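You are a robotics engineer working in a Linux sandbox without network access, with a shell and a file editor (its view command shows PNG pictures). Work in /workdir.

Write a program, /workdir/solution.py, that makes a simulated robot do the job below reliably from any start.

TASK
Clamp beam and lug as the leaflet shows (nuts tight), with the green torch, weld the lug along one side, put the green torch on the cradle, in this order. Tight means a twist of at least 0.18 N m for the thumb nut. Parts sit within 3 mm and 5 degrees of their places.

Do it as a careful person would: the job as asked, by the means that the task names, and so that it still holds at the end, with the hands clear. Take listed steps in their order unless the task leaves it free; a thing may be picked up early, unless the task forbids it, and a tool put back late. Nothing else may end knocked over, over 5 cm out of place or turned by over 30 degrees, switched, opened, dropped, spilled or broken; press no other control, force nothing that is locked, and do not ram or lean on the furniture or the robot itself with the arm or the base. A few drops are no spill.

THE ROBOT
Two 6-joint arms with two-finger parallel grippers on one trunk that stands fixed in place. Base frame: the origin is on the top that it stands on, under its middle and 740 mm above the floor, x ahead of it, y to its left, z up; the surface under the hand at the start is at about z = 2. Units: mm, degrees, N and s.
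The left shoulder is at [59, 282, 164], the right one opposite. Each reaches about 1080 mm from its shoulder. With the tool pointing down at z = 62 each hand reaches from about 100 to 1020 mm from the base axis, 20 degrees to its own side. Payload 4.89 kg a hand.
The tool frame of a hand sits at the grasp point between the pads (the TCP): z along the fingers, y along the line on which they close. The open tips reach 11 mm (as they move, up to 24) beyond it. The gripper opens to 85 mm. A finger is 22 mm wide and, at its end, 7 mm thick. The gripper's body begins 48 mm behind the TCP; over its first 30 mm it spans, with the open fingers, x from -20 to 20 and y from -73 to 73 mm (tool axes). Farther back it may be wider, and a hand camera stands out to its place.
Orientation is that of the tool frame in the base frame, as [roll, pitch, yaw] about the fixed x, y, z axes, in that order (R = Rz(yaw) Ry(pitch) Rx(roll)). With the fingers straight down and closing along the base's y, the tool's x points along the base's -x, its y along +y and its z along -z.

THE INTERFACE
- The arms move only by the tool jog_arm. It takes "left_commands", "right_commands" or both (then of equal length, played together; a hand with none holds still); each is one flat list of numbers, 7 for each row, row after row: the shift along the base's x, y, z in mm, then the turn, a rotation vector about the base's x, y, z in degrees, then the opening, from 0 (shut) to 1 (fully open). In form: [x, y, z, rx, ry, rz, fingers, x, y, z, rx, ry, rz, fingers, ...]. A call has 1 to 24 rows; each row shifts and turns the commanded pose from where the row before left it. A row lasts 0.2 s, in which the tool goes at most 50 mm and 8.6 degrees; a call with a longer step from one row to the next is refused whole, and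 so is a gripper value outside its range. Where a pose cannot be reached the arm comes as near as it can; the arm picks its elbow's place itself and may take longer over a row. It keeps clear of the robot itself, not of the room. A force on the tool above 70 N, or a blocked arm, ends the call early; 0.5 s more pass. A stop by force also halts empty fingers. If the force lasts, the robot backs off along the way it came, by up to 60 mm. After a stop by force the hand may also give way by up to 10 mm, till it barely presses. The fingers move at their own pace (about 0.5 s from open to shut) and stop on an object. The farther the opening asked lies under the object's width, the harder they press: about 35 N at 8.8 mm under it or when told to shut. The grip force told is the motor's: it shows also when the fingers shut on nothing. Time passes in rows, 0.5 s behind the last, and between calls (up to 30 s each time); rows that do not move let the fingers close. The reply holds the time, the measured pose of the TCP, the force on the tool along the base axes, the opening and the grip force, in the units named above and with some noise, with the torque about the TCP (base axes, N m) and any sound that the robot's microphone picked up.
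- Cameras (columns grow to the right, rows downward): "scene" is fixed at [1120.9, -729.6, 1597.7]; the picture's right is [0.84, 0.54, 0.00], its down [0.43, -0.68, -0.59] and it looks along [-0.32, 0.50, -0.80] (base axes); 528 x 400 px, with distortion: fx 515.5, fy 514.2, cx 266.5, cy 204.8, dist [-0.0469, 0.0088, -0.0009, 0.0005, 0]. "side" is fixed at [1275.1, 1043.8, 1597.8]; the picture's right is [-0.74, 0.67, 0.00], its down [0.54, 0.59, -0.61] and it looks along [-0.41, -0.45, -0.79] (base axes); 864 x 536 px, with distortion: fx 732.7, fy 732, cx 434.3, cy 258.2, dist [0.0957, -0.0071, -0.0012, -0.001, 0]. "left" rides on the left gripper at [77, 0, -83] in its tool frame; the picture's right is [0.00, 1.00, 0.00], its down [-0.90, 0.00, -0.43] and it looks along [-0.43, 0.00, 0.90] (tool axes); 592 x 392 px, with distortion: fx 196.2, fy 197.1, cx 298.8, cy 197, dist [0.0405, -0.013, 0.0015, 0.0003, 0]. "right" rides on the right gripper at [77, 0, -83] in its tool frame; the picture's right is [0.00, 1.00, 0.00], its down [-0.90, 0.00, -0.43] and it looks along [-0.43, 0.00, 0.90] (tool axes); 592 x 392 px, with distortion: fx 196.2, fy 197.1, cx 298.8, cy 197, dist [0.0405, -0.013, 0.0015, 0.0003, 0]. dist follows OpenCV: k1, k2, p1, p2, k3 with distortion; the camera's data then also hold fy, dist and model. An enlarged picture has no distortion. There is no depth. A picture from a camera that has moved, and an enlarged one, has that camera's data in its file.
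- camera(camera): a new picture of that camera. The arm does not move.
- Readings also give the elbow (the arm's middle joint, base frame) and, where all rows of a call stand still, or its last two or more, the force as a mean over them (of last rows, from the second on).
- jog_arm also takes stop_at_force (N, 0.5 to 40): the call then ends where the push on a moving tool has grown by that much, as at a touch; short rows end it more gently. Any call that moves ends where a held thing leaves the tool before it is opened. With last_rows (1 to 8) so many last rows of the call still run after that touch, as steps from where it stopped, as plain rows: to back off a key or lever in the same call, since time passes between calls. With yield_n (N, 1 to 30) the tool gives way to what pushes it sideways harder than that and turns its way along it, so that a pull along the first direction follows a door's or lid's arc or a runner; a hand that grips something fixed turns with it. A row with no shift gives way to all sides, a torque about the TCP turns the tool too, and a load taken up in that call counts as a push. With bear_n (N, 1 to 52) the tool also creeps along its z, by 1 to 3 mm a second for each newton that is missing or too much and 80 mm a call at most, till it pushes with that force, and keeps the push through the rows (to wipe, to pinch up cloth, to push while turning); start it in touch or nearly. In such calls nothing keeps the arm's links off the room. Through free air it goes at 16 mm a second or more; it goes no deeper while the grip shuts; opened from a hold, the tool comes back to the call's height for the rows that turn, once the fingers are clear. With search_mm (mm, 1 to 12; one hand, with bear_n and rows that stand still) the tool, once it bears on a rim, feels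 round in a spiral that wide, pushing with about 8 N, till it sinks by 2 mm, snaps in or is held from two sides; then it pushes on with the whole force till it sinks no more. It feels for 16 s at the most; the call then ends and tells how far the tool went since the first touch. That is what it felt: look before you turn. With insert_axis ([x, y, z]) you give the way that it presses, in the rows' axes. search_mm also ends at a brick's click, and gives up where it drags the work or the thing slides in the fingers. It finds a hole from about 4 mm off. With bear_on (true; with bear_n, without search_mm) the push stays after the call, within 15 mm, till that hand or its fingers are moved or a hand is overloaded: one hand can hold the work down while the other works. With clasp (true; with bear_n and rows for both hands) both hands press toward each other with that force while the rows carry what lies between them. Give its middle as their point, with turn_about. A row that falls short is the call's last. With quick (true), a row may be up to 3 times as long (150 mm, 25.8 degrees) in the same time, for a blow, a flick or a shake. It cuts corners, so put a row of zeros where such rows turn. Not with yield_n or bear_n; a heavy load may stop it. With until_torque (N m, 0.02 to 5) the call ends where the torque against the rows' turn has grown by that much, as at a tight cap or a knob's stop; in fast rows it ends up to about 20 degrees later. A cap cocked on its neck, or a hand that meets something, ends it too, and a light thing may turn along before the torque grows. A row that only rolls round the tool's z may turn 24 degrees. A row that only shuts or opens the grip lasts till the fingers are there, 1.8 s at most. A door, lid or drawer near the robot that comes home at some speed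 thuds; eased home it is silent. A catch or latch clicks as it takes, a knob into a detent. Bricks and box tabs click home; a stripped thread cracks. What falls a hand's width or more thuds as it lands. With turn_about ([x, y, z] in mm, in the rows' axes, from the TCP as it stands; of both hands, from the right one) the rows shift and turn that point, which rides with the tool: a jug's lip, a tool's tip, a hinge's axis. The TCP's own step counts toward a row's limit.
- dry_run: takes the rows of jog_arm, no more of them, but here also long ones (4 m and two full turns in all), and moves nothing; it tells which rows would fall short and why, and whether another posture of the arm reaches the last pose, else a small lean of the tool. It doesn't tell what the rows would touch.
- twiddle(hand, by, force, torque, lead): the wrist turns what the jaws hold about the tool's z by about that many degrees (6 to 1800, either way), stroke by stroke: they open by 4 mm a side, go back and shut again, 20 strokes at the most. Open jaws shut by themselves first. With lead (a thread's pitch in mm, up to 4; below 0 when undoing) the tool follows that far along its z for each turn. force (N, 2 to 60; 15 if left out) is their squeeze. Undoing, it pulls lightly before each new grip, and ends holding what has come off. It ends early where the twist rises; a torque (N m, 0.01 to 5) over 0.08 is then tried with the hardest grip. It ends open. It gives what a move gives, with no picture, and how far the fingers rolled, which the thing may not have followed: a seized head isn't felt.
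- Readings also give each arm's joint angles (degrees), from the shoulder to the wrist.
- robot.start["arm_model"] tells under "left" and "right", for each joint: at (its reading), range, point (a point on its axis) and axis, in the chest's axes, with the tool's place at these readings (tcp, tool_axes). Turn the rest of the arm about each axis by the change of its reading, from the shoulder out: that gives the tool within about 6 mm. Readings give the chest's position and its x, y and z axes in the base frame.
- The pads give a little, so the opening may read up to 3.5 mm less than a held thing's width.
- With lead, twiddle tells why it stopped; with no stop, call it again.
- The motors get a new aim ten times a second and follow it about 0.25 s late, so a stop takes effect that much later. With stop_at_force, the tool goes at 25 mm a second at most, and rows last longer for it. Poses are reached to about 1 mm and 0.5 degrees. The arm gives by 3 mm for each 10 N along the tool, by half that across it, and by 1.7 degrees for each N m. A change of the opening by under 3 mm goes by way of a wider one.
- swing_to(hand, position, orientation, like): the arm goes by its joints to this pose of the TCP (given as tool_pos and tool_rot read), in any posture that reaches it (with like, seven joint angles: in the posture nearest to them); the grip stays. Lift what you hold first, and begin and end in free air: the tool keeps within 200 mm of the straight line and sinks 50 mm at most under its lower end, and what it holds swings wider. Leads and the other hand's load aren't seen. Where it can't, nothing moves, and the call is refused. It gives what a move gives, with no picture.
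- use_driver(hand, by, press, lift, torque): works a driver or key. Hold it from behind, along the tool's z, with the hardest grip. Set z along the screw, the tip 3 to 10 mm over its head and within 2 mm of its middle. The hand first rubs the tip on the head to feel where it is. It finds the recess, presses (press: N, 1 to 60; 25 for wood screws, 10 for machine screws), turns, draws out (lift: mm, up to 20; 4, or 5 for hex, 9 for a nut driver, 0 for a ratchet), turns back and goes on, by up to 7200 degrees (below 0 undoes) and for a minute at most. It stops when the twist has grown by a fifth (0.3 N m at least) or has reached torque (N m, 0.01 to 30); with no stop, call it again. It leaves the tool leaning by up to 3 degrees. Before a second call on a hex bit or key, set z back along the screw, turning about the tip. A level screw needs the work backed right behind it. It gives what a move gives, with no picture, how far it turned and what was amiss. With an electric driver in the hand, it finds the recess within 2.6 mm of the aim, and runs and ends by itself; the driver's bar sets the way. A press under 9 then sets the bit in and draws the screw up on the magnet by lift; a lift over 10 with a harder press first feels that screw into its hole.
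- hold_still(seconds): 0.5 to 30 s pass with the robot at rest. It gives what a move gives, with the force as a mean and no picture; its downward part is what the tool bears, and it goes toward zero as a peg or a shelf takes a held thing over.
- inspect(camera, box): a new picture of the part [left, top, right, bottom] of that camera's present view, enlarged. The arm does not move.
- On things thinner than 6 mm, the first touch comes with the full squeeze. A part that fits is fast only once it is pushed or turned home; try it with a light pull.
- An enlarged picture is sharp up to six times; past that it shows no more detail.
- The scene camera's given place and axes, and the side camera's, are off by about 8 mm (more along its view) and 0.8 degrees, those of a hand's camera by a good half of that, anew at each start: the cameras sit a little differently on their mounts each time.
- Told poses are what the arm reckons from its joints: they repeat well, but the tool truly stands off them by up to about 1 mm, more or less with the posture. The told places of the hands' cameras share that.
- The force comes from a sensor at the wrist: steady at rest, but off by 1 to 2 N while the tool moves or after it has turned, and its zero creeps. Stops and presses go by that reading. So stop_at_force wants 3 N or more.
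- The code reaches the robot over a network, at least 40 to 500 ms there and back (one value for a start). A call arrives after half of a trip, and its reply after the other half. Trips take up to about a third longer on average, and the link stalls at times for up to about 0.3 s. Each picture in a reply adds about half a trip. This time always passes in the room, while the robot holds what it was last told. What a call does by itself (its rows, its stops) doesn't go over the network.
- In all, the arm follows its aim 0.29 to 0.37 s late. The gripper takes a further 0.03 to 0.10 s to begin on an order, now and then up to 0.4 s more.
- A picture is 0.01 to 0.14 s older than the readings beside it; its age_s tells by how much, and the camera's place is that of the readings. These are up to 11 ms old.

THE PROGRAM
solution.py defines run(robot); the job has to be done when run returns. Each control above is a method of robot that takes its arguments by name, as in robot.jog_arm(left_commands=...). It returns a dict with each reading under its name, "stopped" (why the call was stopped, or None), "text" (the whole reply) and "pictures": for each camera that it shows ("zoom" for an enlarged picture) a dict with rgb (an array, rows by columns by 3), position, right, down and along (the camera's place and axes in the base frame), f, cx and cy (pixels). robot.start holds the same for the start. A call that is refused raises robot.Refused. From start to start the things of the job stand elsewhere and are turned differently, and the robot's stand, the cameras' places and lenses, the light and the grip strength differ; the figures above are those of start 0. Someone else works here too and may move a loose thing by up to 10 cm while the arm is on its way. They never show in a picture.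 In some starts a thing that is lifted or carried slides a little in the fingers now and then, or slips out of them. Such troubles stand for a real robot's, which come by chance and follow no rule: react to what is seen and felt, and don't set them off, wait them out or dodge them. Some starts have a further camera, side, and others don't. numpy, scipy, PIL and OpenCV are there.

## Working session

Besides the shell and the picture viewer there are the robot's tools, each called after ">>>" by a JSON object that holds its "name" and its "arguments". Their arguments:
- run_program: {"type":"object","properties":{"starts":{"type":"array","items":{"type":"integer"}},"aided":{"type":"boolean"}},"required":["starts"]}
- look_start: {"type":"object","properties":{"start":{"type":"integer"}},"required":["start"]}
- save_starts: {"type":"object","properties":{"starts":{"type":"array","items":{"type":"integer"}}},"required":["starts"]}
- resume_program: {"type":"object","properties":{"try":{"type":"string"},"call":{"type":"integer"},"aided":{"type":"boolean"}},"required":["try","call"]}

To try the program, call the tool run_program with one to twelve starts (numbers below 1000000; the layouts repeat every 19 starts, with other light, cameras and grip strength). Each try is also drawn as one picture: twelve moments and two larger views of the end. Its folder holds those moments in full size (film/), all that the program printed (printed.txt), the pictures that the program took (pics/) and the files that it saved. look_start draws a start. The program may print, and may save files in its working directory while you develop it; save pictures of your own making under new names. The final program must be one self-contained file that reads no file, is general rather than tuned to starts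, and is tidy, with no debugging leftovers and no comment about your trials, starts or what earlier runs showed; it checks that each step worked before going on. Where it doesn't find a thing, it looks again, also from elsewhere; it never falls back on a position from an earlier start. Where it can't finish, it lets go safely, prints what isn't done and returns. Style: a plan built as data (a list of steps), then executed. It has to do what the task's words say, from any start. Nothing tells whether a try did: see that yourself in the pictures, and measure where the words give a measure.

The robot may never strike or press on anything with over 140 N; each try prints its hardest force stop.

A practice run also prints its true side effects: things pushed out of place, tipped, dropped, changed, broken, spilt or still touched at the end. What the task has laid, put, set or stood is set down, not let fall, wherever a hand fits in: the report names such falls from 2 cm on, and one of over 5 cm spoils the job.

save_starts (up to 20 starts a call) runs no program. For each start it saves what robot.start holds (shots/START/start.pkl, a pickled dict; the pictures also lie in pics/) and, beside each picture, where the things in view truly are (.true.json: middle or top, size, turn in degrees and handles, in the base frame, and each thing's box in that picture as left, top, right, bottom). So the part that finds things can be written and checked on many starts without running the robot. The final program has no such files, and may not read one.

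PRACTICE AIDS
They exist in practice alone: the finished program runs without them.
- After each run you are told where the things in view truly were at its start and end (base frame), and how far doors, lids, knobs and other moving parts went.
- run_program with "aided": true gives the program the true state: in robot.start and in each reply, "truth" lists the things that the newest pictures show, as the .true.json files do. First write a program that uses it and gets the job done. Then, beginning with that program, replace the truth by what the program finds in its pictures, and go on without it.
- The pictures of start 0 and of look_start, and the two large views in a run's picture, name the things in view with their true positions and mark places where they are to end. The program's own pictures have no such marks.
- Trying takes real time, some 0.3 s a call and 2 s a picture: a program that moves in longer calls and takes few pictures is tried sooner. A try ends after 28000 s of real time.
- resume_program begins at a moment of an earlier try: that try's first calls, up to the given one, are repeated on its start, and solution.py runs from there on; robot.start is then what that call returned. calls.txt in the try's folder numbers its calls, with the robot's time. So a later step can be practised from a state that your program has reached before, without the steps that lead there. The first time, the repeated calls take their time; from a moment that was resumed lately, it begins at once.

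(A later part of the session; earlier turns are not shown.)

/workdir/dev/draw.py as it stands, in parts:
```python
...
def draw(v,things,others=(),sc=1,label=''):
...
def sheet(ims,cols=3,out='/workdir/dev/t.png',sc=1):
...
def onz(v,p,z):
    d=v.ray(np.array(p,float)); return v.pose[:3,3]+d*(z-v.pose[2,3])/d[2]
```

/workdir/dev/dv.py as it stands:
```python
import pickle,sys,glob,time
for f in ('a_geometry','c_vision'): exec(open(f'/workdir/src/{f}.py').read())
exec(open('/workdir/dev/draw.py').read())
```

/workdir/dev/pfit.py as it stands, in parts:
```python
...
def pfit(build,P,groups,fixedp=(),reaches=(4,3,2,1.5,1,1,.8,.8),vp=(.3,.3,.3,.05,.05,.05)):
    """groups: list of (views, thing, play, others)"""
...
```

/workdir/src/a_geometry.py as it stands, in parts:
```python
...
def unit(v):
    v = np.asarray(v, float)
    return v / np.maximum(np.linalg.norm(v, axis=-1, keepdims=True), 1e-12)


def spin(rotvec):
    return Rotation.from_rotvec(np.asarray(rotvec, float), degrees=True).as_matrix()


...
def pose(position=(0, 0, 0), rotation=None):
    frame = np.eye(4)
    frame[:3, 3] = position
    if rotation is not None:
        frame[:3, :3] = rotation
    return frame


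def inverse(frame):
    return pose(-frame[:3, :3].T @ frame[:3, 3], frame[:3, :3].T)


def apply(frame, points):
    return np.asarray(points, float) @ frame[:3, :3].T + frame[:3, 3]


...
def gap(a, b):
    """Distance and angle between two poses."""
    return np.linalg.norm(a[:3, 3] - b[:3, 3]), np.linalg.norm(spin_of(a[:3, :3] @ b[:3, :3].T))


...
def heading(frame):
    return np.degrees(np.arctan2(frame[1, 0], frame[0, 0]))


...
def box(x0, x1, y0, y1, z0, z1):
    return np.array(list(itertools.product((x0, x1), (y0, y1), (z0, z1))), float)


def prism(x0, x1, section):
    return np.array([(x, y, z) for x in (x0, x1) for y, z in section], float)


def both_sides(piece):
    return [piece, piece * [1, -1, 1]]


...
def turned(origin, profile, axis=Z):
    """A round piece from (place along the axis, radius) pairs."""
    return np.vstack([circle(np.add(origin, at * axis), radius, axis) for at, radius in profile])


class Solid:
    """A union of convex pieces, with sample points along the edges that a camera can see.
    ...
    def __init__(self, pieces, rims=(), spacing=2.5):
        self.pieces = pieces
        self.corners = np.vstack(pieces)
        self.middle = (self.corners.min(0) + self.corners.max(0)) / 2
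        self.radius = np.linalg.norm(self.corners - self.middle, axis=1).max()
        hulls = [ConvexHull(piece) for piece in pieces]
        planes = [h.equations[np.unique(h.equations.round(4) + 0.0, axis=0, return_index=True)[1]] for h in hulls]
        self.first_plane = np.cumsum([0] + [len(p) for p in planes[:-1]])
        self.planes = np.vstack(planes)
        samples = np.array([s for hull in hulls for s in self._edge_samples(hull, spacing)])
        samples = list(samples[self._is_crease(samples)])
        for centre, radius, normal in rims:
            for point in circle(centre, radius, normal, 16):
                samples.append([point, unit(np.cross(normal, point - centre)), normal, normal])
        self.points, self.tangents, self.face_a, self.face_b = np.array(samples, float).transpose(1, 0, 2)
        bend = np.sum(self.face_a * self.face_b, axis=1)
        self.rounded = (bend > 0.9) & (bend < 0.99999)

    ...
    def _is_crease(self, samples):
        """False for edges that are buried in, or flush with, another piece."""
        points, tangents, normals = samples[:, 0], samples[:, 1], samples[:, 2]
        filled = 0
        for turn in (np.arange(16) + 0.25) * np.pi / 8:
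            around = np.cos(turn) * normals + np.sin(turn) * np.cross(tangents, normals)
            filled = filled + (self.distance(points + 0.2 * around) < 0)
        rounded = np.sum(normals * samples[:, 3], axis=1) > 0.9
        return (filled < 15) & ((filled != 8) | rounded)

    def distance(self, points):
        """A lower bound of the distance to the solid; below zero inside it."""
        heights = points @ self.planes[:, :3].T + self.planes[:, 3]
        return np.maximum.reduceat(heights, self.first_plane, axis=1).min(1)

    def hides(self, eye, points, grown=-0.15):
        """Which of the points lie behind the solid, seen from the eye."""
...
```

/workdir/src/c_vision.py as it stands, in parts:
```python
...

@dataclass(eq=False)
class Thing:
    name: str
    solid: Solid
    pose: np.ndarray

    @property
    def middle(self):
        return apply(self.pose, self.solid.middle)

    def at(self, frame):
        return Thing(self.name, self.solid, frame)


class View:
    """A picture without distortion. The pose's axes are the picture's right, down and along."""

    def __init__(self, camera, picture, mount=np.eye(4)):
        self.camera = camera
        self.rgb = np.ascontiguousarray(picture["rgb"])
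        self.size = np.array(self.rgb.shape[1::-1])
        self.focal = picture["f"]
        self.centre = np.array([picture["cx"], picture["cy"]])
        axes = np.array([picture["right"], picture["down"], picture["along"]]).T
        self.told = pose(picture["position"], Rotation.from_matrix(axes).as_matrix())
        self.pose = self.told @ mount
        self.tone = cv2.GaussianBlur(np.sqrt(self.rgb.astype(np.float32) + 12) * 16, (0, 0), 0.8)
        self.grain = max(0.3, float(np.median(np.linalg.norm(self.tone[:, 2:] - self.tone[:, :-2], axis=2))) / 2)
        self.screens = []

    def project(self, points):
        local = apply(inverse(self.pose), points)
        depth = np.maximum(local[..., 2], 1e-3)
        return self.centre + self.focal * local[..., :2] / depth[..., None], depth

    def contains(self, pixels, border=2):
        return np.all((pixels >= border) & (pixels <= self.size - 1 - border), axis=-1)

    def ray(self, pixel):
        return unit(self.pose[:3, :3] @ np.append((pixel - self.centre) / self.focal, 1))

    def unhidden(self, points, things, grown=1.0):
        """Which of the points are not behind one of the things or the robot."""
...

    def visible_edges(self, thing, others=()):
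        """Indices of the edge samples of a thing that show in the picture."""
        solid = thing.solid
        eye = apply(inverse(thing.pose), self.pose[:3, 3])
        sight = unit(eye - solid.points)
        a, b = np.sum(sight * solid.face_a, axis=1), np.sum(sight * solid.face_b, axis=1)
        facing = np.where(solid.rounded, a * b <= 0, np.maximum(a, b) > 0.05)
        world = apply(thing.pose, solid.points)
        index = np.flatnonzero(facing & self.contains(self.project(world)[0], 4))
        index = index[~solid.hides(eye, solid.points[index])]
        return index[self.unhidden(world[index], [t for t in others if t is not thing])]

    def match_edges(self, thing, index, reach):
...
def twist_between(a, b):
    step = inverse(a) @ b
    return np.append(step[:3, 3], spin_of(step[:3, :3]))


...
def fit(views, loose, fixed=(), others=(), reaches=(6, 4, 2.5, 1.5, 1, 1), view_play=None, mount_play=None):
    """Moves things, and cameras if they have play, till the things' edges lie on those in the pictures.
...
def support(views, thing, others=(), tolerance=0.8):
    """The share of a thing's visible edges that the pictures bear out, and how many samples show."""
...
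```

View /workdir/dev/t.png

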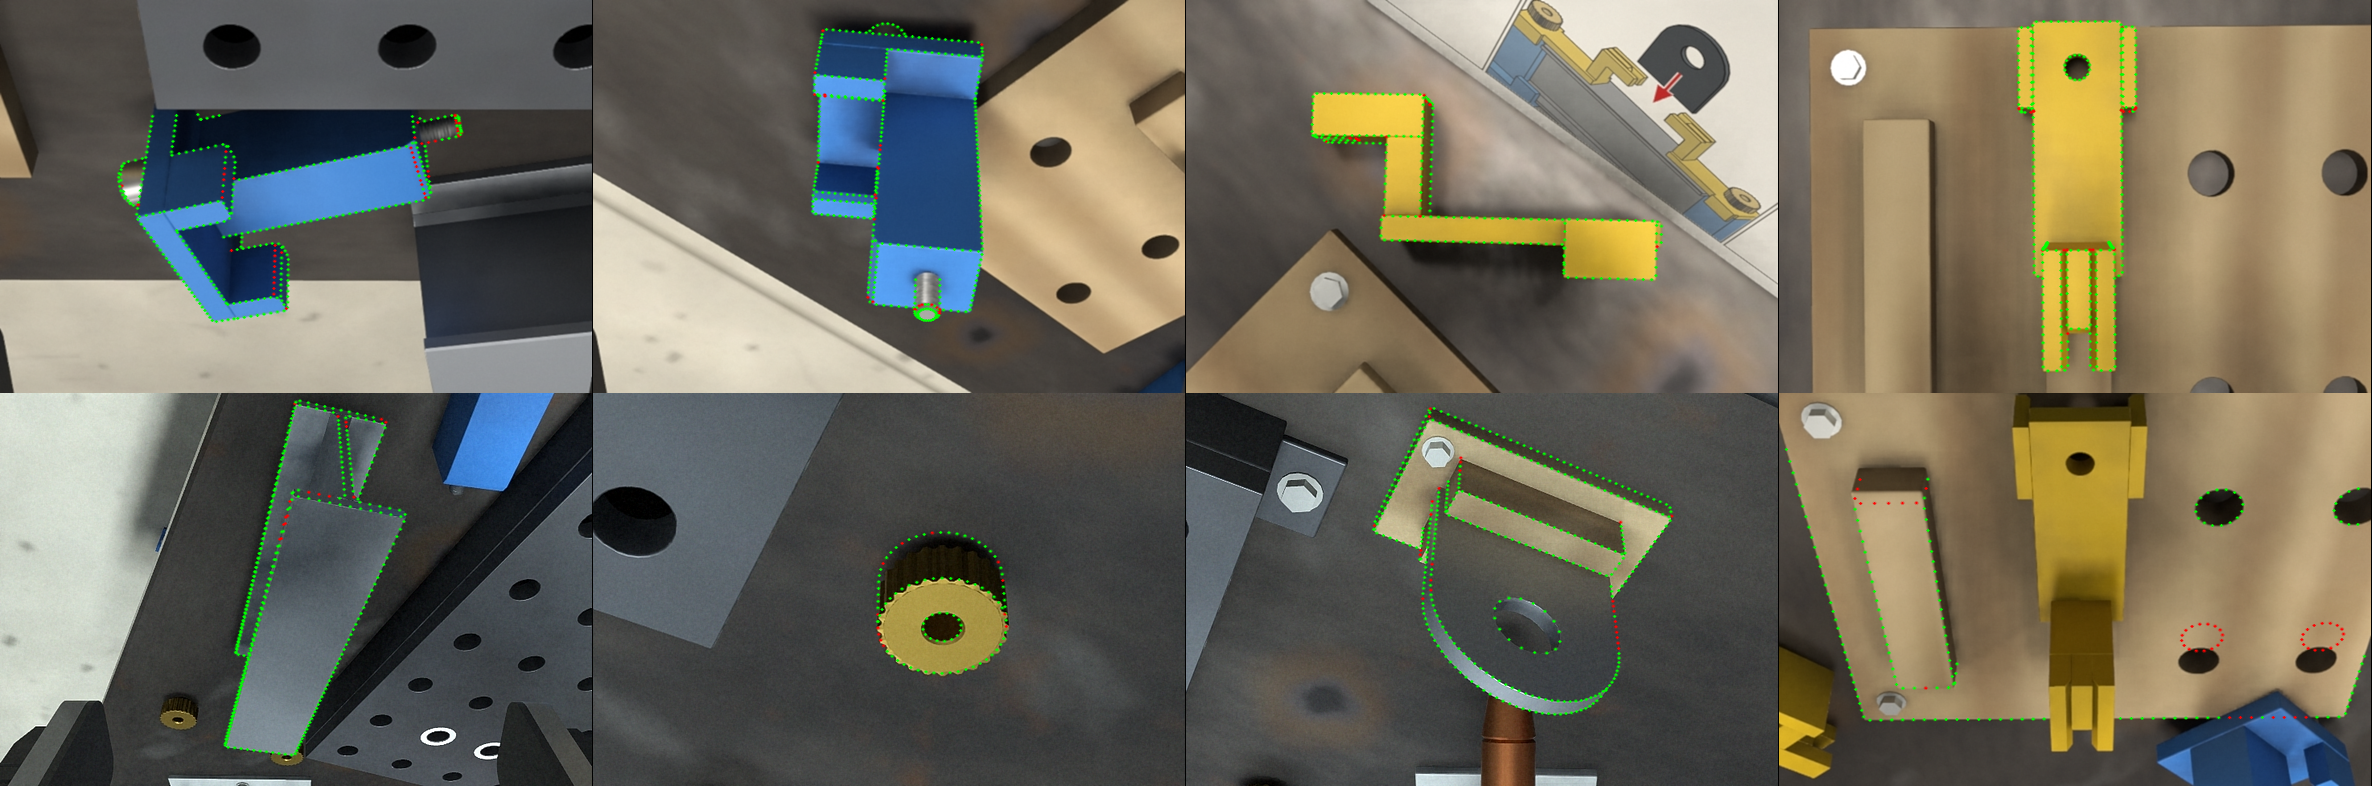

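```bash
cd /workdir && cat > dev/mod2.py <<'EOF'
exec(open('/workdir/dev/dv.py').read()); exec(open('/workdir/dev/pfit.py').read())
L=pickle.load(open('runs/005_start5/log.pkl','rb'))
V=[View('left',e['pic']) for e in L[:14]]
def holder(a=45,b=25,h=8,l=30,i=5.6,o=16,hh=26): return Solid([box(-a,a,-b,b,0,h),*both_sides(box(-l,l,i,o,h-1,hh))])
ho=Thing('h',holder(),pose([390,510,0],spin(90*Z)))
F=pose([553,582,85],spin(205*Z)); Fi=inverse(F)
for n,p,z in (('base',(230,83),4),('base',(373,83),4),('base',(230,343),4),('hfront',(303,72),92),('hback',(303,362),92),('trig',(346,125),92),('trig',(346,192),92),('rib',(338,210),92),('rib',(338,292),92),('prong',(249,88),92),('prong',(249,110),92),('prong',(357,355),92)):
    print(n,apply(Fi,onz(V[0],p,z)))
def ony(v,p):
    d=v.ray(np.array(p,float)); c=v.pose[:3,3]; n=F[:3,1]; return apply(Fi,c+d*((F[:3,3]-c)@n)/(d@n))
for n,p in (('wire',(1595-1184,505-392)),('end',(1585-1184,516-392)),('ring',(1545-1184,557-392)),('col',(1488-1184,620-392)),('neck',(1290-1184,697-392))): print(n,ony(V[7],p))
print('boot',ony(V[6],(652-592,615-392)))
def torch(l,w,h,c,e,ec,nr,bx,ang,c0,c1,cr,n1,n2,r1,r2,t0,t1,ty,tz,bl,br0,br1):
    octa=lambda w,h,c:[(s*a,t*b) for s in(-1,1) for t in (-1,1) for a,b in ((w,h-c),(w-c,h))]
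    d=np.array([np.cos(np.radians(ang)),0,-np.sin(np.radians(ang))])
    return Solid([np.vstack([prism(-l+e,-e,octa(w,h,c)),prism(-l,0,np.array(octa(w,h,c))*(1-ec/15))]),
      turned((0,0,0),[(-1,nr),(bx-10,nr)],X), turned((bx,0,0),[(c0,cr),(c1,cr)],d), turned((bx,0,0),[(c1-1,r1),(n1,r1),(n2,r2)],d),
      box(t0,t1,-ty,-14,-tz,tz), turned((0,0,0),[(-l+1,br0),(-l-bl,br1)],X)])
def cradle(a,b,h,u,ut,uw,uh,pi,po,ph): return Solid([box(-a,a,-b,b,0,h)]+[q for s in(-1,1) for q in (box(s*u-ut,s*u+ut,-uw,uw,1,uh),*both_sides(prism(s*u-ut,s*u+ut,[(pi,uh-1),(uw,uh-1),(uw,ph),(po,ph),(pi,ph-8)])))])
PT=dict(l=126,w=15,h=16,c=6,e=6,ec=4,nr=5,bx=40,ang=45,c0=18,c1=28,cr=11,n1=60,n2=78,r1=10,r2=7,t0=-53,t1=-23,ty=21.5,tz=7,bl=38,br0=12,br1=7.5)
PC=dict(a=73,b=40,h=4,u=53,ut=5,uw=24,uh=69,pi=16,po=20,ph=92)
t=Thing('t',torch(**PT),F@pose([31,0,0])); c=Thing('c',cradle(**PC),F@pose([-32,0,-85]))
m=np.eye(4)
for it in range(3):
    for v in V: v.pose=v.told@m
    m=m@fit(V,{t:(9,9,9,.1,.1,9),c:(9,9,.5,.1,.1,9),ho:(.5,.5,.5,.1,.1,.1)},reaches=(6,4,3,2,1.5) if it==0 else (2,1.5,1,1),mount_play=(5,5,5,.6,.6,.6),view_play=(.3,.3,.3,.05,.05,.05))
    print(twist_between(np.eye(4),m))
    rs=(4,3,2) if it==0 else (2,1.5,1,1)
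    PT=pfit(torch,PT,[(V,t,(9,9,9,.1,.1,9),[c])],reaches=rs); PC=pfit(cradle,PC,[(V,c,(9,9,.5,.1,.1,9),[t])],reaches=rs)
print(inverse(c.pose)@t.pose)
sheet([draw(V[i],[t,c,ho]) for i in (0,3,6,7,10,12)])
EOF
time python3 dev/mod2.py | sed -n '1,18p;29,50p'
```

```text
base [ 38.64  36.44 -81.  ]
base [ 38.56 -42.03 -81.  ]
base [-104.24   36.65  -81.  ]
hfront [29.61 -2.84  7.  ]
hback [-93.37  -2.74   7.  ]
trig [  7.16 -21.04   7.  ]
trig [-21.22 -21.02   7.  ]
rib [-28.85 -17.63   7.  ]
rib [-63.64 -17.61   7.  ]
prong [22.86 20.04  7.  ]
prong [13.55 20.05  7.  ]
prong [-90.41 -25.66   7.  ]
wire [129.7    0.   -58.71]
end [125.94   0.   -54.8 ]
ring [111.55   0.   -40.64]
col [ 91.78   0.   -19.97]
neck [35.23  0.    3.67]
boot [-128.75   -0.     -1.34]
[-2.31  2.61 -8.1   0.45  0.11 -0.23]
l=126.15(0.16) w=15.16(0.03) h=16.14(0.04) c=6.08(0.03) e=6.12(0.09) ec=5.56(0.13) nr=3.96(0.04) bx=40.19(0.14) ang=45.20(0.10) c0=18.65(0.15) c1=28.32(0.16) cr=10.51(0.04) n1=58.91(0.62) n2=77.35(0.21) r1=9.81(0.04) r2=6.96(0.10) t0=-52.32(0.34) t1=-22.44(0.22) ty=21.54(0.10) tz=7.97(0.19) bl=34.82(0.17) br0=12.17(0.12) br1=7.78(0.11)
   t [524.86 569.98  85.12] mid [551.31 585.87  63.31] yaw -155.00 tilt 0.09 (np.float32(0.82358027), 4073)
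a=74.48(0.04) b=40.19(0.02) h=0.07(0.08) u=54.45(0.03) ut=4.90(0.03) uw=24.00(0.03) uh=65.71(0.34) pi=15.66(0.28) po=20.24(0.06) ph=83.44(0.10)
   c [583.41 597.23   3.87] mid [583.36 597.17  45.59] yaw -155.01 tilt 0.10 (np.float32(0.8758928), 3736)
[[ 1.   -0.   -0.   64.45]
 [ 0.    1.    0.   -0.1 ]
 [ 0.   -0.    1.   81.34]
 [ 0.    0.    0.    1.  ]]
real	0m30.515s
user	0m55.395s
sys	0m0.236s
```

View /workdir/dev/t.png

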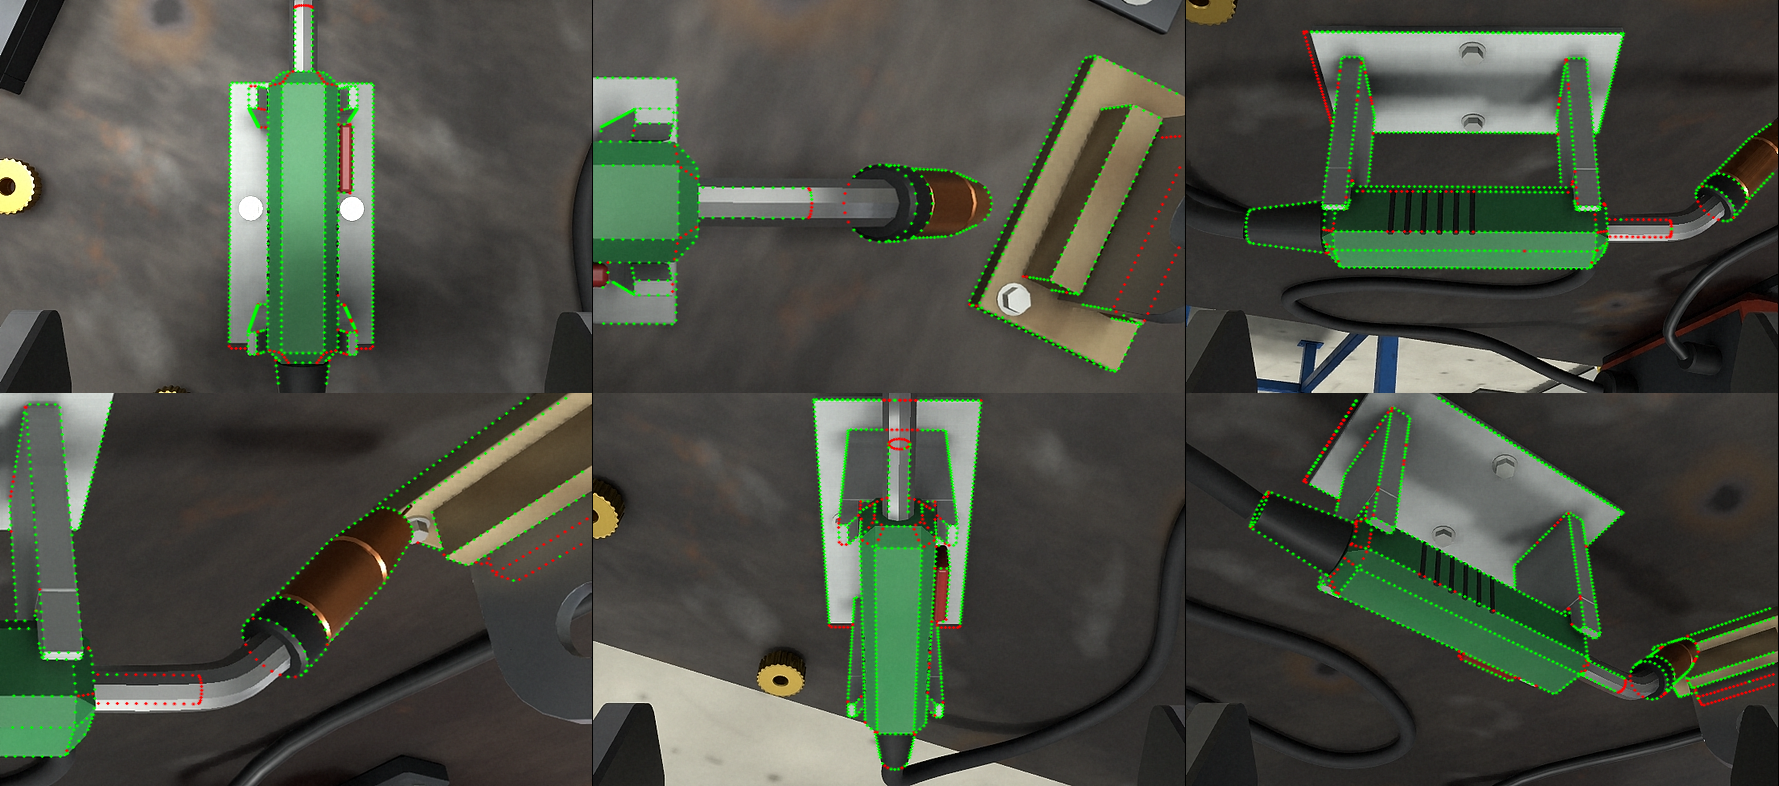

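```bash
cd /workdir && df -h . | tail -1 && python3 - <<'EOF'
import re
s=open('src/a_geometry.py').read()
s=s.replace('''        hulls = [ConvexHull(piece) for piece in pieces]
''','''        self.lows = np.array([piece.min(0) for piece in pieces])
        self.highs = np.array([piece.max(0) for piece in pieces])
        hulls = [ConvexHull(piece) for piece in pieces]
''')
s=s.replace("filled = filled + (self.distance(points + 0.2 * around) < 0)","filled = filled + (self.depth(points + 0.2 * around) > 0)")
s=s.replace('''    def distance(self, points):
        """A lower bound of the distance to the solid; below zero inside it."""
        heights = points @ self.planes[:, :3].T + self.planes[:, 3]
        return np.maximum.reduceat(heights, self.first_plane, axis=1).min(1)
''','''    def depth(self, points):
        """How deep the points lie in the solid; below zero outside it."""
        heights = points @ self.planes[:, :3].T + self.planes[:, 3]
        return -np.maximum.reduceat(heights, self.first_plane, axis=1).min(1)

    def distance(self, points):
        """How far the points are from the boxes round the pieces; below zero inside one."""
        beyond = np.maximum(self.lows - points[:, None], points[:, None] - self.highs)
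        return (np.linalg.norm(np.maximum(beyond, 0), axis=2) + np.minimum(beyond.max(2), 0)).min(1)
''')
s+='''

@dataclass(eq=False)
class Thing:
    name: str
    solid: Solid
    pose: np.ndarray

    @property
    def middle(self):
        return apply(self.pose, self.solid.middle)

    def at(self, frame):
        return Thing(self.name, self.solid, frame)
'''
open('src/a_geometry.py','w').write(s)
s=open('src/c_vision.py').read()
i=s.index('@dataclass(eq=False)\nclass Thing'); j=s.index('class View')
s=s[:i]+s[j:]
s=s.replace('''    def __init__(self, camera, picture, mount=np.eye(4)):''','''    def __init__(self, camera, picture, mount, robot_balls):''')
s=s.replace('''        self.screens = []
''','''        self.robot_depth = self._depth_of(robot_balls)

    def _depth_of(self, balls):
        """For every fourth pixel, how far away the robot is where it is in the way."""
        columns, rows = np.meshgrid(*[np.arange(1.5, size + 2, 4) for size in self.size])
        rays = self.rays(np.dstack([columns, rows]))
        depth = np.full(rows.shape, np.inf)
        for ball in balls:
            to = ball[:3] - self.pose[:3, 3]
            if np.linalg.norm(to) > ball[3] + 12:
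                ahead = rays @ to
                hit = (ahead > 0) & (to @ to - ahead ** 2 < (ball[3] + 1.5) ** 2)
                depth[hit] = np.minimum(depth[hit], ahead[hit])
        return depth
''')
i=s.index('    def ray(self'); j=s.index('    def visible_edges')
s=s[:i]+'''    def rays(self, pixels):
        flat = (pixels - self.centre) / self.focal
        return unit(flat @ self.pose[:3, :2].T + self.pose[:3, 2])

    def shows(self, points, things=()):
        """Which of the points are in the picture, and behind neither the robot nor one of the things."""
        eye = self.pose[:3, 3]
        pixels, _ = self.project(points)
        seen = self.contains(pixels, 3)
        cells = (pixels[seen] / 4).astype(int)
        seen[seen] = self.robot_depth[cells[:, 1], cells[:, 0]] > np.linalg.norm(points[seen] - eye, axis=1)
        rays = unit(points - eye)
        for thing in things:
            to = thing.middle - eye
            near = seen & (to @ to - (rays @ to) ** 2 < thing.solid.radius ** 2)
            if near.any():
                back = inverse(thing.pose)
                seen[near] = ~thing.solid.hides(apply(back, eye), apply(back, points[near] - 2 * rays[near]), 0.7)
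        return seen

'''+s[j:]
s=s.replace('''        world = apply(thing.pose, solid.points)
        index = np.flatnonzero(facing & self.contains(self.project(world)[0], 4))
        index = index[~solid.hides(eye, solid.points[index])]
        return index[self.unhidden(world[index], [t for t in others if t is not thing])]
''','''        index = np.flatnonzero(facing)
        index = index[self.shows(apply(thing.pose, solid.points[index]), [t for t in others if t is not thing])]
        return index[~solid.hides(eye, solid.points[index])]
''')
open('src/c_vision.py','w').write(s)
EOF
cat > src/b_models.py <<'EOF'


# ---------------------------------------------------------------- the things of the job, each in its own frame

PLATE_TOP = 42
SHOE_FLOOR, POST_TOP, STUD_TOP, STUD_X, PIN_LENGTH = 10, 90, 105, -20, 11
STRAP_THICKNESS, FORK_TOP = 8, 48
NUT_HEIGHT, THREAD_PITCH = 17, 1.25
LUG_HALF_LENGTH, LUG_HALF_THICKNESS = 32, 3
NOZZLE_WAY = unit([1, 0, -1])
NOZZLE_END = 40 * X + 78 * NOZZLE_WAY
TORCH_IN_CRADLE = pose([64.5, 0, 85])
LUG_IN_HOLDER = pose([0, 0, 8])


def octagon(width, height, corner):
    return [(a * y, b * z) for a in (-1, 1) for b in (-1, 1)
            for y, z in ((width, height - corner), (width - corner, height))]


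def sign(width, height, lean):
    """A sheet that leans back from its lower edge, in strips so that their boxes hug it."""
    levels = np.linspace(0, 1, int(height / 22))
    return Solid([np.array([(-lean * share - back, side * width / 2, height * share)
                            for share in (low, high) for back in (0, 1.5) for side in (-1, 1)])
                  for low, high in zip(levels, levels[1:])], spacing=8)


PLATE_HOLES = [(x, y, PLATE_TOP) for x in range(-150, 151, 50) for y in (-75, -25, 25, 75)]
PLATE = Solid([box(-175, 175, -100, 100, 0, PLATE_TOP)],
              [(hole, 8, Z) for hole in PLATE_HOLES]
              + [((x, y, PLATE_TOP + 0.2), 13.1, Z) for x in (-100, 100) for y in (-25, 25)], spacing=6)
SHOE = Solid([box(-35.8, 24, -34, 34, 0, SHOE_FLOOR),
              np.vstack([box(-35.8, -1, -15, 15, 9, POST_TOP - 2), box(-35.8, -3, -15, 15, 9, POST_TOP)]),
              *both_sides(prism(-0.6, 24, [(23.7, 9), (34, 9), (34, 30), (25.7, 30), (23.7, 28)])),
              *both_sides(turned(25 * Y, [(1, 7.8), (1.5 - PIN_LENGTH, 7.8), (-PIN_LENGTH, 6.3)])),
              turned(STUD_X * X, [(POST_TOP - 1, 4), (STUD_TOP - 1, 4), (STUD_TOP, 3)])], spacing=3)
BEAM = Solid([box(-100, 100, -23, 23, 0, 5), box(-100, 100, -23, 23, 75, 80), box(-100, 100, -1.9, 1.9, 1, 79)],
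             spacing=4)
STRAP = Solid([box(-16, 73, -15.5, 15.5, 0, STRAP_THICKNESS), *both_sides(box(-14, 14, 15.5, 20.5, -10, 8)),
               box(61, 73, -11, 11, 7, 35), box(61, 85, -3.6, 3.6, 34, FORK_TOP),
               *both_sides(prism(61, 98, [(3.5, 34), (11, 34), (11, FORK_TOP), (5.5, FORK_TOP), (3.5, 46)]))],
              [(STRAP_THICKNESS * Z, 4.45, Z), (0 * Z, 4.45, -Z)])
NUT = Solid([turned(0 * Z, [(4, 14.5), (NUT_HEIGHT, 14.5)]), turned(0 * Z, [(0, 8), (5, 8)])],
            [(NUT_HEIGHT * Z, 4.4, Z), (0 * Z, 4.4, -Z)], spacing=3)
LUG = Solid([np.vstack([box(-32, 32, -3, 3, 0, 1)] + [(32 * np.cos(a), y, 50 + 32 * np.sin(a))
                                                      for a in np.linspace(0, np.pi, 17) for y in (-3, 3)])],
            [((0, 3 * side, 53), 11.1, side * Y) for side in (-1, 1)])
HOLDER = Solid([box(-45, 45, -25, 25, 0, 8), *both_sides(box(-30, 30, 5.6, 16, 7, 26))])
BOARD = Solid([box(-110, 110, -90, 90, 0, 14), box(-87, -63, -50, 54, 1, 28), box(-22, 2, -50, 54, 1, 28)],
              [((x, y, 14), 8.5, Z) for x in (40, 90) for y in (-45, 35)], spacing=5)
TORCH = Solid([np.vstack([prism(-120, -6, octagon(15.1, 16.1, 6)), prism(-126, 0, octagon(9.5, 10.1, 3.8))]),
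               turned(0 * X, [(-1, 4.6), (30, 4.6)], X), turned(0 * X, [(-125, 12.1), (-161, 7.8)], X),
               turned(40 * X, [(18.7, 10.5), (28.4, 10.5)], NOZZLE_WAY),
               turned(40 * X, [(28, 9.8), (59, 9.8), (77.6, 7)], NOZZLE_WAY),
               box(-52.4, -22.4, -21.5, -14, -8, 8)], spacing=3)
CRADLE = Solid([box(-70.5, 74.5, -40, 40, 0, 4)]
               + [piece for x in (-59.5, 49.5) for piece in (
                   box(x, x + 10, -24, 24, 1, 69),
                   *both_sides(prism(x, x + 10, [(16, 68), (24, 68), (24, 87), (20.2, 87), (16, 79)])))], spacing=3)
LEAFLET = sign(420, 265, 141)
CARD = sign(270, 169, 90)
EOF
cat > src/d_search.py <<'EOF'


# ---------------------------------------------------------------- finding things whose place is not known

BENCH = np.array([[60.0, -520.0], [860.0, 760.0]])
COLOURS = {"blue": (196, 232, 0.38), "yellow": (40, 62, 0.55), "brass": (36, 62, 0.42), "green": (110, 165, 0.3),
           "wood": (24, 50, 0.2)}


def colour_mask(view, colour):
    low, high, saturation = COLOURS[colour]
    smooth = cv2.GaussianBlur(view.rgb, (0, 0), 0.7).astype(np.float32)
    hue, depth, value = cv2.split(cv2.cvtColor(smooth, cv2.COLOR_RGB2HSV))
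    return (hue > low) & (hue < high) & (depth > saturation) & (depth * value > 16)


def sample(view, image, points):
    pixels = np.clip(view.project(points)[0].round(), 0, view.size - 1).astype(int)
    return image[pixels[..., 1], pixels[..., 0]]


def colour_share(views, points, colour, others=()):
    """The share of the points, as far as they show, that have the colour."""
    hits = np.concatenate([sample(v, colour_mask(v, colour), points[v.shows(points, others)]) for v in views])
    return hits.sum() / max(len(hits), 1)


def grid(low, high, cell):
    axes = [np.arange(a, b + cell / 2, cell) for a, b in zip(low, high)]
    return np.stack(np.meshgrid(*axes, indexing="ij"), axis=-1)


def level_edges(views, height, cell):
    """The edges that the pictures show on a level plane, as complex numbers with twice their direction."""
    places = grid([*BENCH[0], height], [*BENCH[1], height], cell)[:, :, 0]
    total, count = 0, 0
    for view in views:
        seen = view.shows(places.reshape(-1, 3)).reshape(places.shape[:2])
        plan = cv2.remap(view.tone, view.project(places)[0].astype(np.float32), None, cv2.INTER_LINEAR)
        doubled = np.sum((cv2.Sobel(plan, -1, 0, 1) + 1j * cv2.Sobel(plan, -1, 1, 0)) ** 2, axis=2) / 64
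        total = total + ndimage.binary_erosion(seen) * doubled / (np.abs(doubled) + 25)
        count = count + seen
    return ndimage.gaussian_filter(total / (count + 0.25 * len(views)), 0.7)


def standing_guesses(views, solid, levels, period, count, cell=2.5):
    """The likeliest poses of a solid that stands on the bench, judged by its level edges at these heights."""
    layers = []
    for height in levels:
        edges = level_edges(views, height, cell)
        shape = [fft.next_fast_len(n + 40) for n in edges.shape]
        chosen = (np.abs(solid.points[:, 2] - height) < 0.5) & (np.abs(solid.tangents[:, 2]) < 0.01)
        layers.append((fft.fft2(edges.astype(np.complex64), shape), solid.points[chosen, :2] @ [1, 1j],
                       solid.tangents[chosen, :2] @ [1, 1j]))
    best, best_turn = np.full(edges.shape, -np.inf), np.zeros(edges.shape)
    for turn in np.arange(0, np.radians(period), 1.6 * cell / solid.radius):
        product = 0
        for spectrum, places, tangents in layers:
            template = np.zeros(shape, np.complex64)
            cells = np.round(places * np.exp(1j * turn) / cell)
            np.add.at(template, (cells.real.astype(int), cells.imag.astype(int)), -(tangents * np.exp(1j * turn)) ** 2)
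            product = product + spectrum * np.conj(fft.fft2(template))
        score = fft.ifft2(product).real[:best.shape[0], :best.shape[1]]
        best_turn[score > best] = turn
        best = np.maximum(best, score)
    peaks = np.argwhere(best == ndimage.maximum_filter(best, 9))
    peaks = peaks[np.argsort(-best[tuple(peaks.T)])[:count]]
    return [pose([*(BENCH[0] + cell * peak), 0], spin(np.degrees(best_turn[tuple(peak)]) * Z)) for peak in peaks]


def colour_blobs(views, colour, others, cell=6):
    """Lumps of space over the bench that have the colour in most pictures, as lists of points, largest first."""
    places = grid([*BENCH[0], 3], [*BENCH[1], 165], cell)
    masks = [colour_mask(view, colour) for view in views]
    votes = sum(sample(view, np.pad(mask[1:-1, 1:-1], 1), places).astype(int) for view, mask in zip(views, masks))
    solid = votes >= 2
    points = places[solid]
    seen = np.array([view.shows(points, others) for view in views])
    hits = np.sum(seen & [sample(view, mask, points) for view, mask in zip(views, masks)], axis=0)
    solid[solid] = (hits >= max(2, 0.3 * len(views))) & (hits >= 0.74 * seen.sum(0))
    labels, count = ndimage.label(ndimage.binary_dilation(solid))
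    blobs = [places[solid & (labels == k + 1)] for k in range(count)]
    return sorted(blobs, key=len, reverse=True)


def tumbled_guesses(views, solid, colour, blob, others, count=24, cell=2.5):
    """The likeliest poses, however turned, of a painted solid within a blob of its colour."""
    low = blob.min(0) - 30
    places = grid(low, blob.max(0) + 30, cell)
    points = places.reshape(-1, 3)
    rng = np.random.default_rng(0)
    outside, looks, painted = 0, 0, []
    for view in views:
        mask = colour_mask(view, colour)
        distance = cv2.distanceTransform(np.uint8(~mask), cv2.DIST_L2, 3)
        seen = view.shows(points)
        outside = outside + seen * (sample(view, distance, points) * view.project(points)[1] / view.focal) ** 2
        looks = looks + seen
        near = blob[rng.integers(len(blob), size=200)] + rng.normal(0, 5, (200, 3))
        near = near[view.shows(near, others) & sample(view, mask, near)]
        painted.append(near + 200 * unit(near - view.pose[:3, 3]))
    outside = np.sqrt(outside / np.maximum(looks, 1)) + np.maximum(-points[:, 2], 0)
    for other in others:
        if other.solid is solid:
            outside += np.maximum(2 - solid.distance(apply(inverse(other.pose), points)), 0)
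    outside = ndimage.gaussian_filter(outside.reshape(places.shape[:3]), 0.6)
    table = np.stack([outside, *np.gradient(outside, cell)], axis=-1)

    probes = np.vstack([piece for piece in solid.pieces if len(piece) <= 16]) - solid.middle
    turns = Rotation.random(3000, random_state=0).as_matrix()
    middles = blob[rng.integers(len(blob), size=(2, len(turns)))].mean(0)
    for slack in np.geomspace(20, 3, 22):
        arms = probes @ turns.transpose(0, 2, 1)
        cells = np.clip(((middles[:, None] + arms - low) / cell).round().astype(int), 0, np.array(outside.shape) - 1)
        found = table[cells[..., 0], cells[..., 1], cells[..., 2]]
        misses, slopes = found[..., :1], found[..., 1:]
        rows = np.concatenate([slopes, np.radians(np.cross(arms, slopes))], axis=2)
        trusted = (rows / (1 + (misses / slack) ** 2)).transpose(0, 2, 1)
        steps = -np.linalg.solve(trusted @ rows + 0.15 * np.eye(6), trusted @ misses)[..., 0]
        middles, turns = middles + steps[:, :3], spin(steps[:, 3:]) @ turns
    costs = np.minimum(misses[..., 0], 6).mean(1)

    guesses = []
    left = np.argsort(costs)
    while len(left) and len(guesses) < 8 * count:
        k = left[0]
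        frame = pose(middles[k] - turns[k] @ solid.middle, turns[k])
        back = inverse(frame)
        covered = np.concatenate([solid.hides(apply(back, view.pose[:3, 3]), apply(back, far), 1)
                                  for view, far in zip(views, painted)])
        guesses.append((costs[k] - 6 * covered.sum() / max(len(covered), 1), frame))
        alike = (np.linalg.norm(middles[left] - middles[k], axis=1) < 8) & (np.sum(turns[left] * turns[k], (1, 2)) > 2.95)
        left = left[~alike]
    return [frame for _, frame in sorted(guesses, key=lambda guess: guess[0])[:count]]


def best_fits(views, thing, guesses, play, others):
    """Fits the thing from each guess. Gives (support, thing) pairs, the best first."""
    fits = []
    for guess in guesses:
        candidate = thing.at(guess)
        fit(views, {candidate: play}, others=others, reaches=(8, 6, 4, 2.5, 1.5))
        fits.append((support(views, candidate, others, 1.2)[0], candidate))
    return sorted(fits, key=lambda pair: -pair[0])
EOF
cat > src/e_arm.py <<'EOF'


# ---------------------------------------------------------------- the arms

FULL_OPENING = 85
UPPER_ARM, FOREARM, WRIST, HAND = 425, 392, 100, 242
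SHOULDER_ASIDE, ELBOW_ASIDE, WRIST_ASIDE = 138, 7, 134
REST_JOINTS = np.array([2, -22, 92, 70, 90, 2.0])
POINTING_DOWN = np.diag([-1.0, 1, -1])


def tip_reach(opening):
    """How far the finger tips stand out beyond the TCP."""
    return np.sqrt(57.15 ** 2 - (opening / 2 - 4.9) ** 2) - 32


def hand_balls(opening):
    """Balls (x, y, z, radius) in the tool frame that make up the hand; the last three are its camera."""
    pad, tip = opening / 2, tip_reach(opening)
    finger = [(x, pad + 3.7, tip - back, 3.7) for x in (-7.3, 0, 7.3) for back in (3.7, 11, 19, 27, 34)]
    finger += [(x, pad + y, tip - 1, 1) for x in (-10, 10) for y in (1, 6)]
    for x in (-5, 5):
        finger += [(x, pad + 8, tip - 27, 7), (x, pad + 11, tip - 39, 9), (x, pad + 21, tip - 50, 11),
                   (x, pad / 2 + 40, tip / 2 - 61, 11), (x, 50 + pad / 5, -66 - pad / 2, 12),
                   (2 * x, pad / 2 + 11, tip / 2 - 61, 10)]
    finger = np.array(finger)
    body = [(0, 12, -100, 38), (0, -12, -100, 38), (0, 0, -135, 42), (0, 0, -175, 42),
            (55, 0, -120, 22), (83, 9, -96, 28), (83, -9, -96, 28)]
    return np.vstack([finger, finger * [1, -1, 1, 1], body])


def chain(start, end, radius, count):
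    shares = np.linspace(0, 1, count)[:, None]
    centres = start[:, None] + shares * (end - start)[:, None]
    return np.concatenate([centres, np.full((*centres.shape[:2], 1), radius)], axis=2)


def ball_gaps(a, b):
    """The narrowest gap between two sets of balls, for each posture."""
    between = np.linalg.norm(a[..., :, None, :3] - b[..., None, :, :3], axis=-1)
    return (between - a[..., :, None, 3] - b[..., None, :, 3]).min((-2, -1))


class Arm:
    """One arm's geometry and newest readings. The left arm is worked out as a mirrored right arm."""

    SHOULDER_BALLS, UPPER_BALLS, LINK_BALLS = 3, 14, 35

    def __init__(self, side, start):
        model = start["arm_model"][side]
        self.side = side
        self.base = np.add(start["chest position"], model["point"][0])
        self.mirror = np.array([1, 1 if side == "right" else -1, 1])
        limits = np.delete(model["range"], 2, axis=0)
        self.low = np.maximum(limits[:, 0] + 4, [-55, -50, 22, 15, 28, -180])
        self.high = np.minimum(limits[:, 1] - 4, [75, 80, 148, 190, 152, 180])
        self.held = None
        self.read(start)
        self.asked_opening = min(self.opening, FULL_OPENING)

    def read(self, reply):
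        def reading(name):
            return np.array(reply[f"{self.side}_{name}"], float)

        self.pose = pose(reading("tool_pos"), Rotation.from_euler("xyz", reading("tool_rot"), degrees=True).as_matrix())
        self.force, self.torque = reading("contact_force"), reading("wrist_torque")
        self.opening, self.squeeze = float(reading("opening")), float(reading("grasp_force"))
        self.joints = self.joints_for(self.pose)[0]

    def joints_for(self, frames):
        """Joint angles, elbow up, for tool poses; NaN where out of reach."""
        frames = np.reshape(frames, (-1, 4, 4))
        tool_x, tool_z = frames[:, :3, 0] * self.mirror, frames[:, :3, 2] * self.mirror
        wrist = (frames[:, :3, 3] - self.base) * self.mirror - HAND * tool_z
        with np.errstate(invalid="ignore"):
            swing = np.arctan2(wrist[:, 1], wrist[:, 0]) - np.arcsin(WRIST_ASIDE / np.hypot(*wrist[:, :2].T))
            ahead = np.outer(np.cos(swing), X) + np.outer(np.sin(swing), Y)
            lean = np.arccos(np.clip(np.sum(tool_z * np.cross(Z, ahead), axis=1), -1, 1))
            pitch = np.arctan2(-np.sum(tool_z * ahead, axis=1), -tool_z[:, 2])
            out, up = np.sum(wrist * ahead, axis=1) - WRIST * np.cos(pitch), wrist[:, 2] + WRIST * np.sin(pitch)
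            elbow = np.arccos((out ** 2 + up ** 2 - UPPER_ARM ** 2 - FOREARM ** 2) / (2 * UPPER_ARM * FOREARM))
        lift = np.arctan2(out, up) - np.arctan2(FOREARM * np.sin(elbow), UPPER_ARM + FOREARM * np.cos(elbow))
        back = np.outer(np.sin(pitch), Z) - np.cos(pitch)[:, None] * ahead
        roll = np.arctan2(np.sum(tool_x * np.cross(tool_z, back), axis=1), np.sum(tool_x * back, axis=1))
        return np.degrees(np.column_stack([swing, lift, elbow, lift + elbow - pitch, lean, roll]))

    def allows(self, joints):
        return np.all((joints >= self.low) & (joints <= self.high), axis=-1)

    def posture(self, joints):
        """Tool poses and the balls of the links, from the shoulder out, for rows of joint angles."""
        swing, lift, elbow, bend, lean, roll = np.radians(np.reshape(joints, (-1, 6))).T[..., None]
        ahead = np.cos(swing) * X + np.sin(swing) * Y
        aside = np.cross(Z, ahead)
        upper = UPPER_ARM * (np.sin(lift) * ahead + np.cos(lift) * Z)
        fore = upper + FOREARM * (np.sin(lift + elbow) * ahead + np.cos(lift + elbow) * Z)
        pitch = lift + elbow - bend
        back = np.sin(pitch) * Z - np.cos(pitch) * ahead
        wrist = fore + WRIST_ASIDE * aside - WRIST * back
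        tool_z = np.cos(lean) * aside - np.sin(lean) * (np.sin(pitch) * ahead + np.cos(pitch) * Z)
        tool_x = np.cos(roll) * back + np.sin(roll) * np.cross(tool_z, back)
        balls = np.concatenate([chain(100 * aside, 160 * aside, 61, 2),
                                chain(SHOULDER_ASIDE * aside, upper + SHOULDER_ASIDE * aside, 52, 12),
                                chain(upper + 20 * aside, upper + 140 * aside, 60, 3),
                                chain(upper + ELBOW_ASIDE * aside, fore + ELBOW_ASIDE * aside, 42, 10),
                                chain(fore - 15 * aside, fore + 90 * aside, 45, 3),
                                chain(wrist + 115 * back, wrist + 40 * back, 45, 3),
                                chain(wrist - 18 * tool_z, wrist + 25 * tool_z, 45, 2)], axis=1)
        balls[..., :3] = balls[..., :3] * self.mirror + self.base
        frames = np.tile(np.eye(4), (len(balls), 1, 1))
        frames[:, :3, 3] = (wrist + HAND * tool_z) * self.mirror + self.base
        frames[:, :3, 0], frames[:, :3, 2] = tool_x * self.mirror, tool_z * self.mirror
        frames[:, :3, 1] = np.cross(frames[:, :3, 2], frames[:, :3, 0])
        return frames, balls

    def balls(self, joints=None, opening=None, held=None):
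        """The links, the hand and a held thing (posed in the tool frame) as balls, for each row of joint angles."""
        frames, links = self.posture(self.joints if joints is None else joints)
        hand = hand_balls(self.opening if opening is None else opening)
        if held is not None:
            points = apply(held.pose, held.solid.points[::max(1, len(held.solid.points) // 150)])
            hand = np.vstack([hand, np.pad(points, ((0, 0), (0, 1)))])
        placed = np.tile(hand, (len(frames), 1, 1))
        placed[..., :3] = hand[:, :3] @ frames[:, :3, :3].transpose(0, 2, 1) + frames[:, None, :3, 3]
        return np.concatenate([links, placed], axis=1)


def room_around(balls, things, horizon=40):
    """How far each ball is from the bench and from the things, up to the horizon."""
    flat = balls.reshape(-1, 4)
    room = np.minimum(flat[:, 2] - flat[:, 3], horizon)
    for thing in things:
        local = apply(inverse(thing.pose), flat[:, :3])
        beyond = np.maximum(thing.solid.lows.min(0) - local, local - thing.solid.highs.max(0)).max(1)
        near = np.flatnonzero(beyond - flat[:, 3] < room)
        room[near] = np.minimum(room[near], thing.solid.distance(local[near]) - flat[near, 3])
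    return room.reshape(balls.shape[:-1])
EOF
cat > dev/kin.py <<'EOF'
import pickle,time
t=time.time()
for f in ('a_geometry','b_models','c_vision','d_search','e_arm'): exec(open(f'/workdir/src/{f}.py').read())
print(time.time()-t,[len(s.points) for s in (PLATE,SHOE,BEAM,STRAP,NUT,LUG,TORCH,CRADLE,LEAFLET)])
exec(open('/workdir/dev/draw.py').read())
st=pickle.load(open('shots/15/start.pkl','rb')); A={s:Arm(s,st) for s in ('left','right')}
E=[]
for e in pickle.load(open('runs/004_start15/log.pkl','rb')):
    a=A[e['side']]; a.read(e['rep']); q=np.delete(e['rep'][a.side+'_joint angles'],2)
    E.append([*(a.joints-q),*gap(a.posture(a.joints)[0][0],a.pose)])
print(np.abs(E).max(0),np.median(np.abs(E),0))
ims=[]
for s in (15,6):
    st=pickle.load(open(f'shots/{s}/start.pkl','rb')); A={s:Arm(s,st) for s in ('left','right')}
    B=np.vstack([a.balls()[0] for a in A.values()])
    for c in ('side','scene','left'):
        v=View(c,st['pictures'][c],np.eye(4),B); im=v.rgb[...,::-1].copy()
        m=cv2.resize(np.uint8(np.isfinite(v.robot_depth)),None,fx=4,fy=4,interpolation=cv2.INTER_NEAREST)
        cv2.drawContours(im,cv2.findContours(m,cv2.RETR_LIST,cv2.CHAIN_APPROX_NONE)[0],-1,(0,0,255),1)
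        t=time.time(); g=standing_guesses([v],PLATE,[PLATE_TOP],180,3); print(s,c,time.time()-t,g[0][:2,3],heading(g[0])); ims.append(im)
sheet(ims,sc=0.8)
EOF
python3 dev/kin.py
```

```text
/dev/vda        252G  1.6G   80G   2% /
1.0234696865081787 [904, 955, 576, 583, 248, 298, 1636, 668, 344]
[0.16 0.16 0.43 0.22 0.09 0.22 0.   0.  ] [0.02 0.02 0.04 0.05 0.02 0.03 0.   0.  ]
15 side 1.2161307334899902 [507.5 260. ] 89.34464213283722
15 scene 1.0144314765930176 [495. 245.] 89.34464213283722
15 left 0.9768693447113037 [490. 255.] 90.47558696996177
6 side 0.9638359546661377 [500.  252.5] 90.47558696996177
6 scene 0.9444422721862793 [492.5 232.5] 90.47558696996177
6 left 0.8660778999328613 [480.  202.5] 90.47558696996177
```

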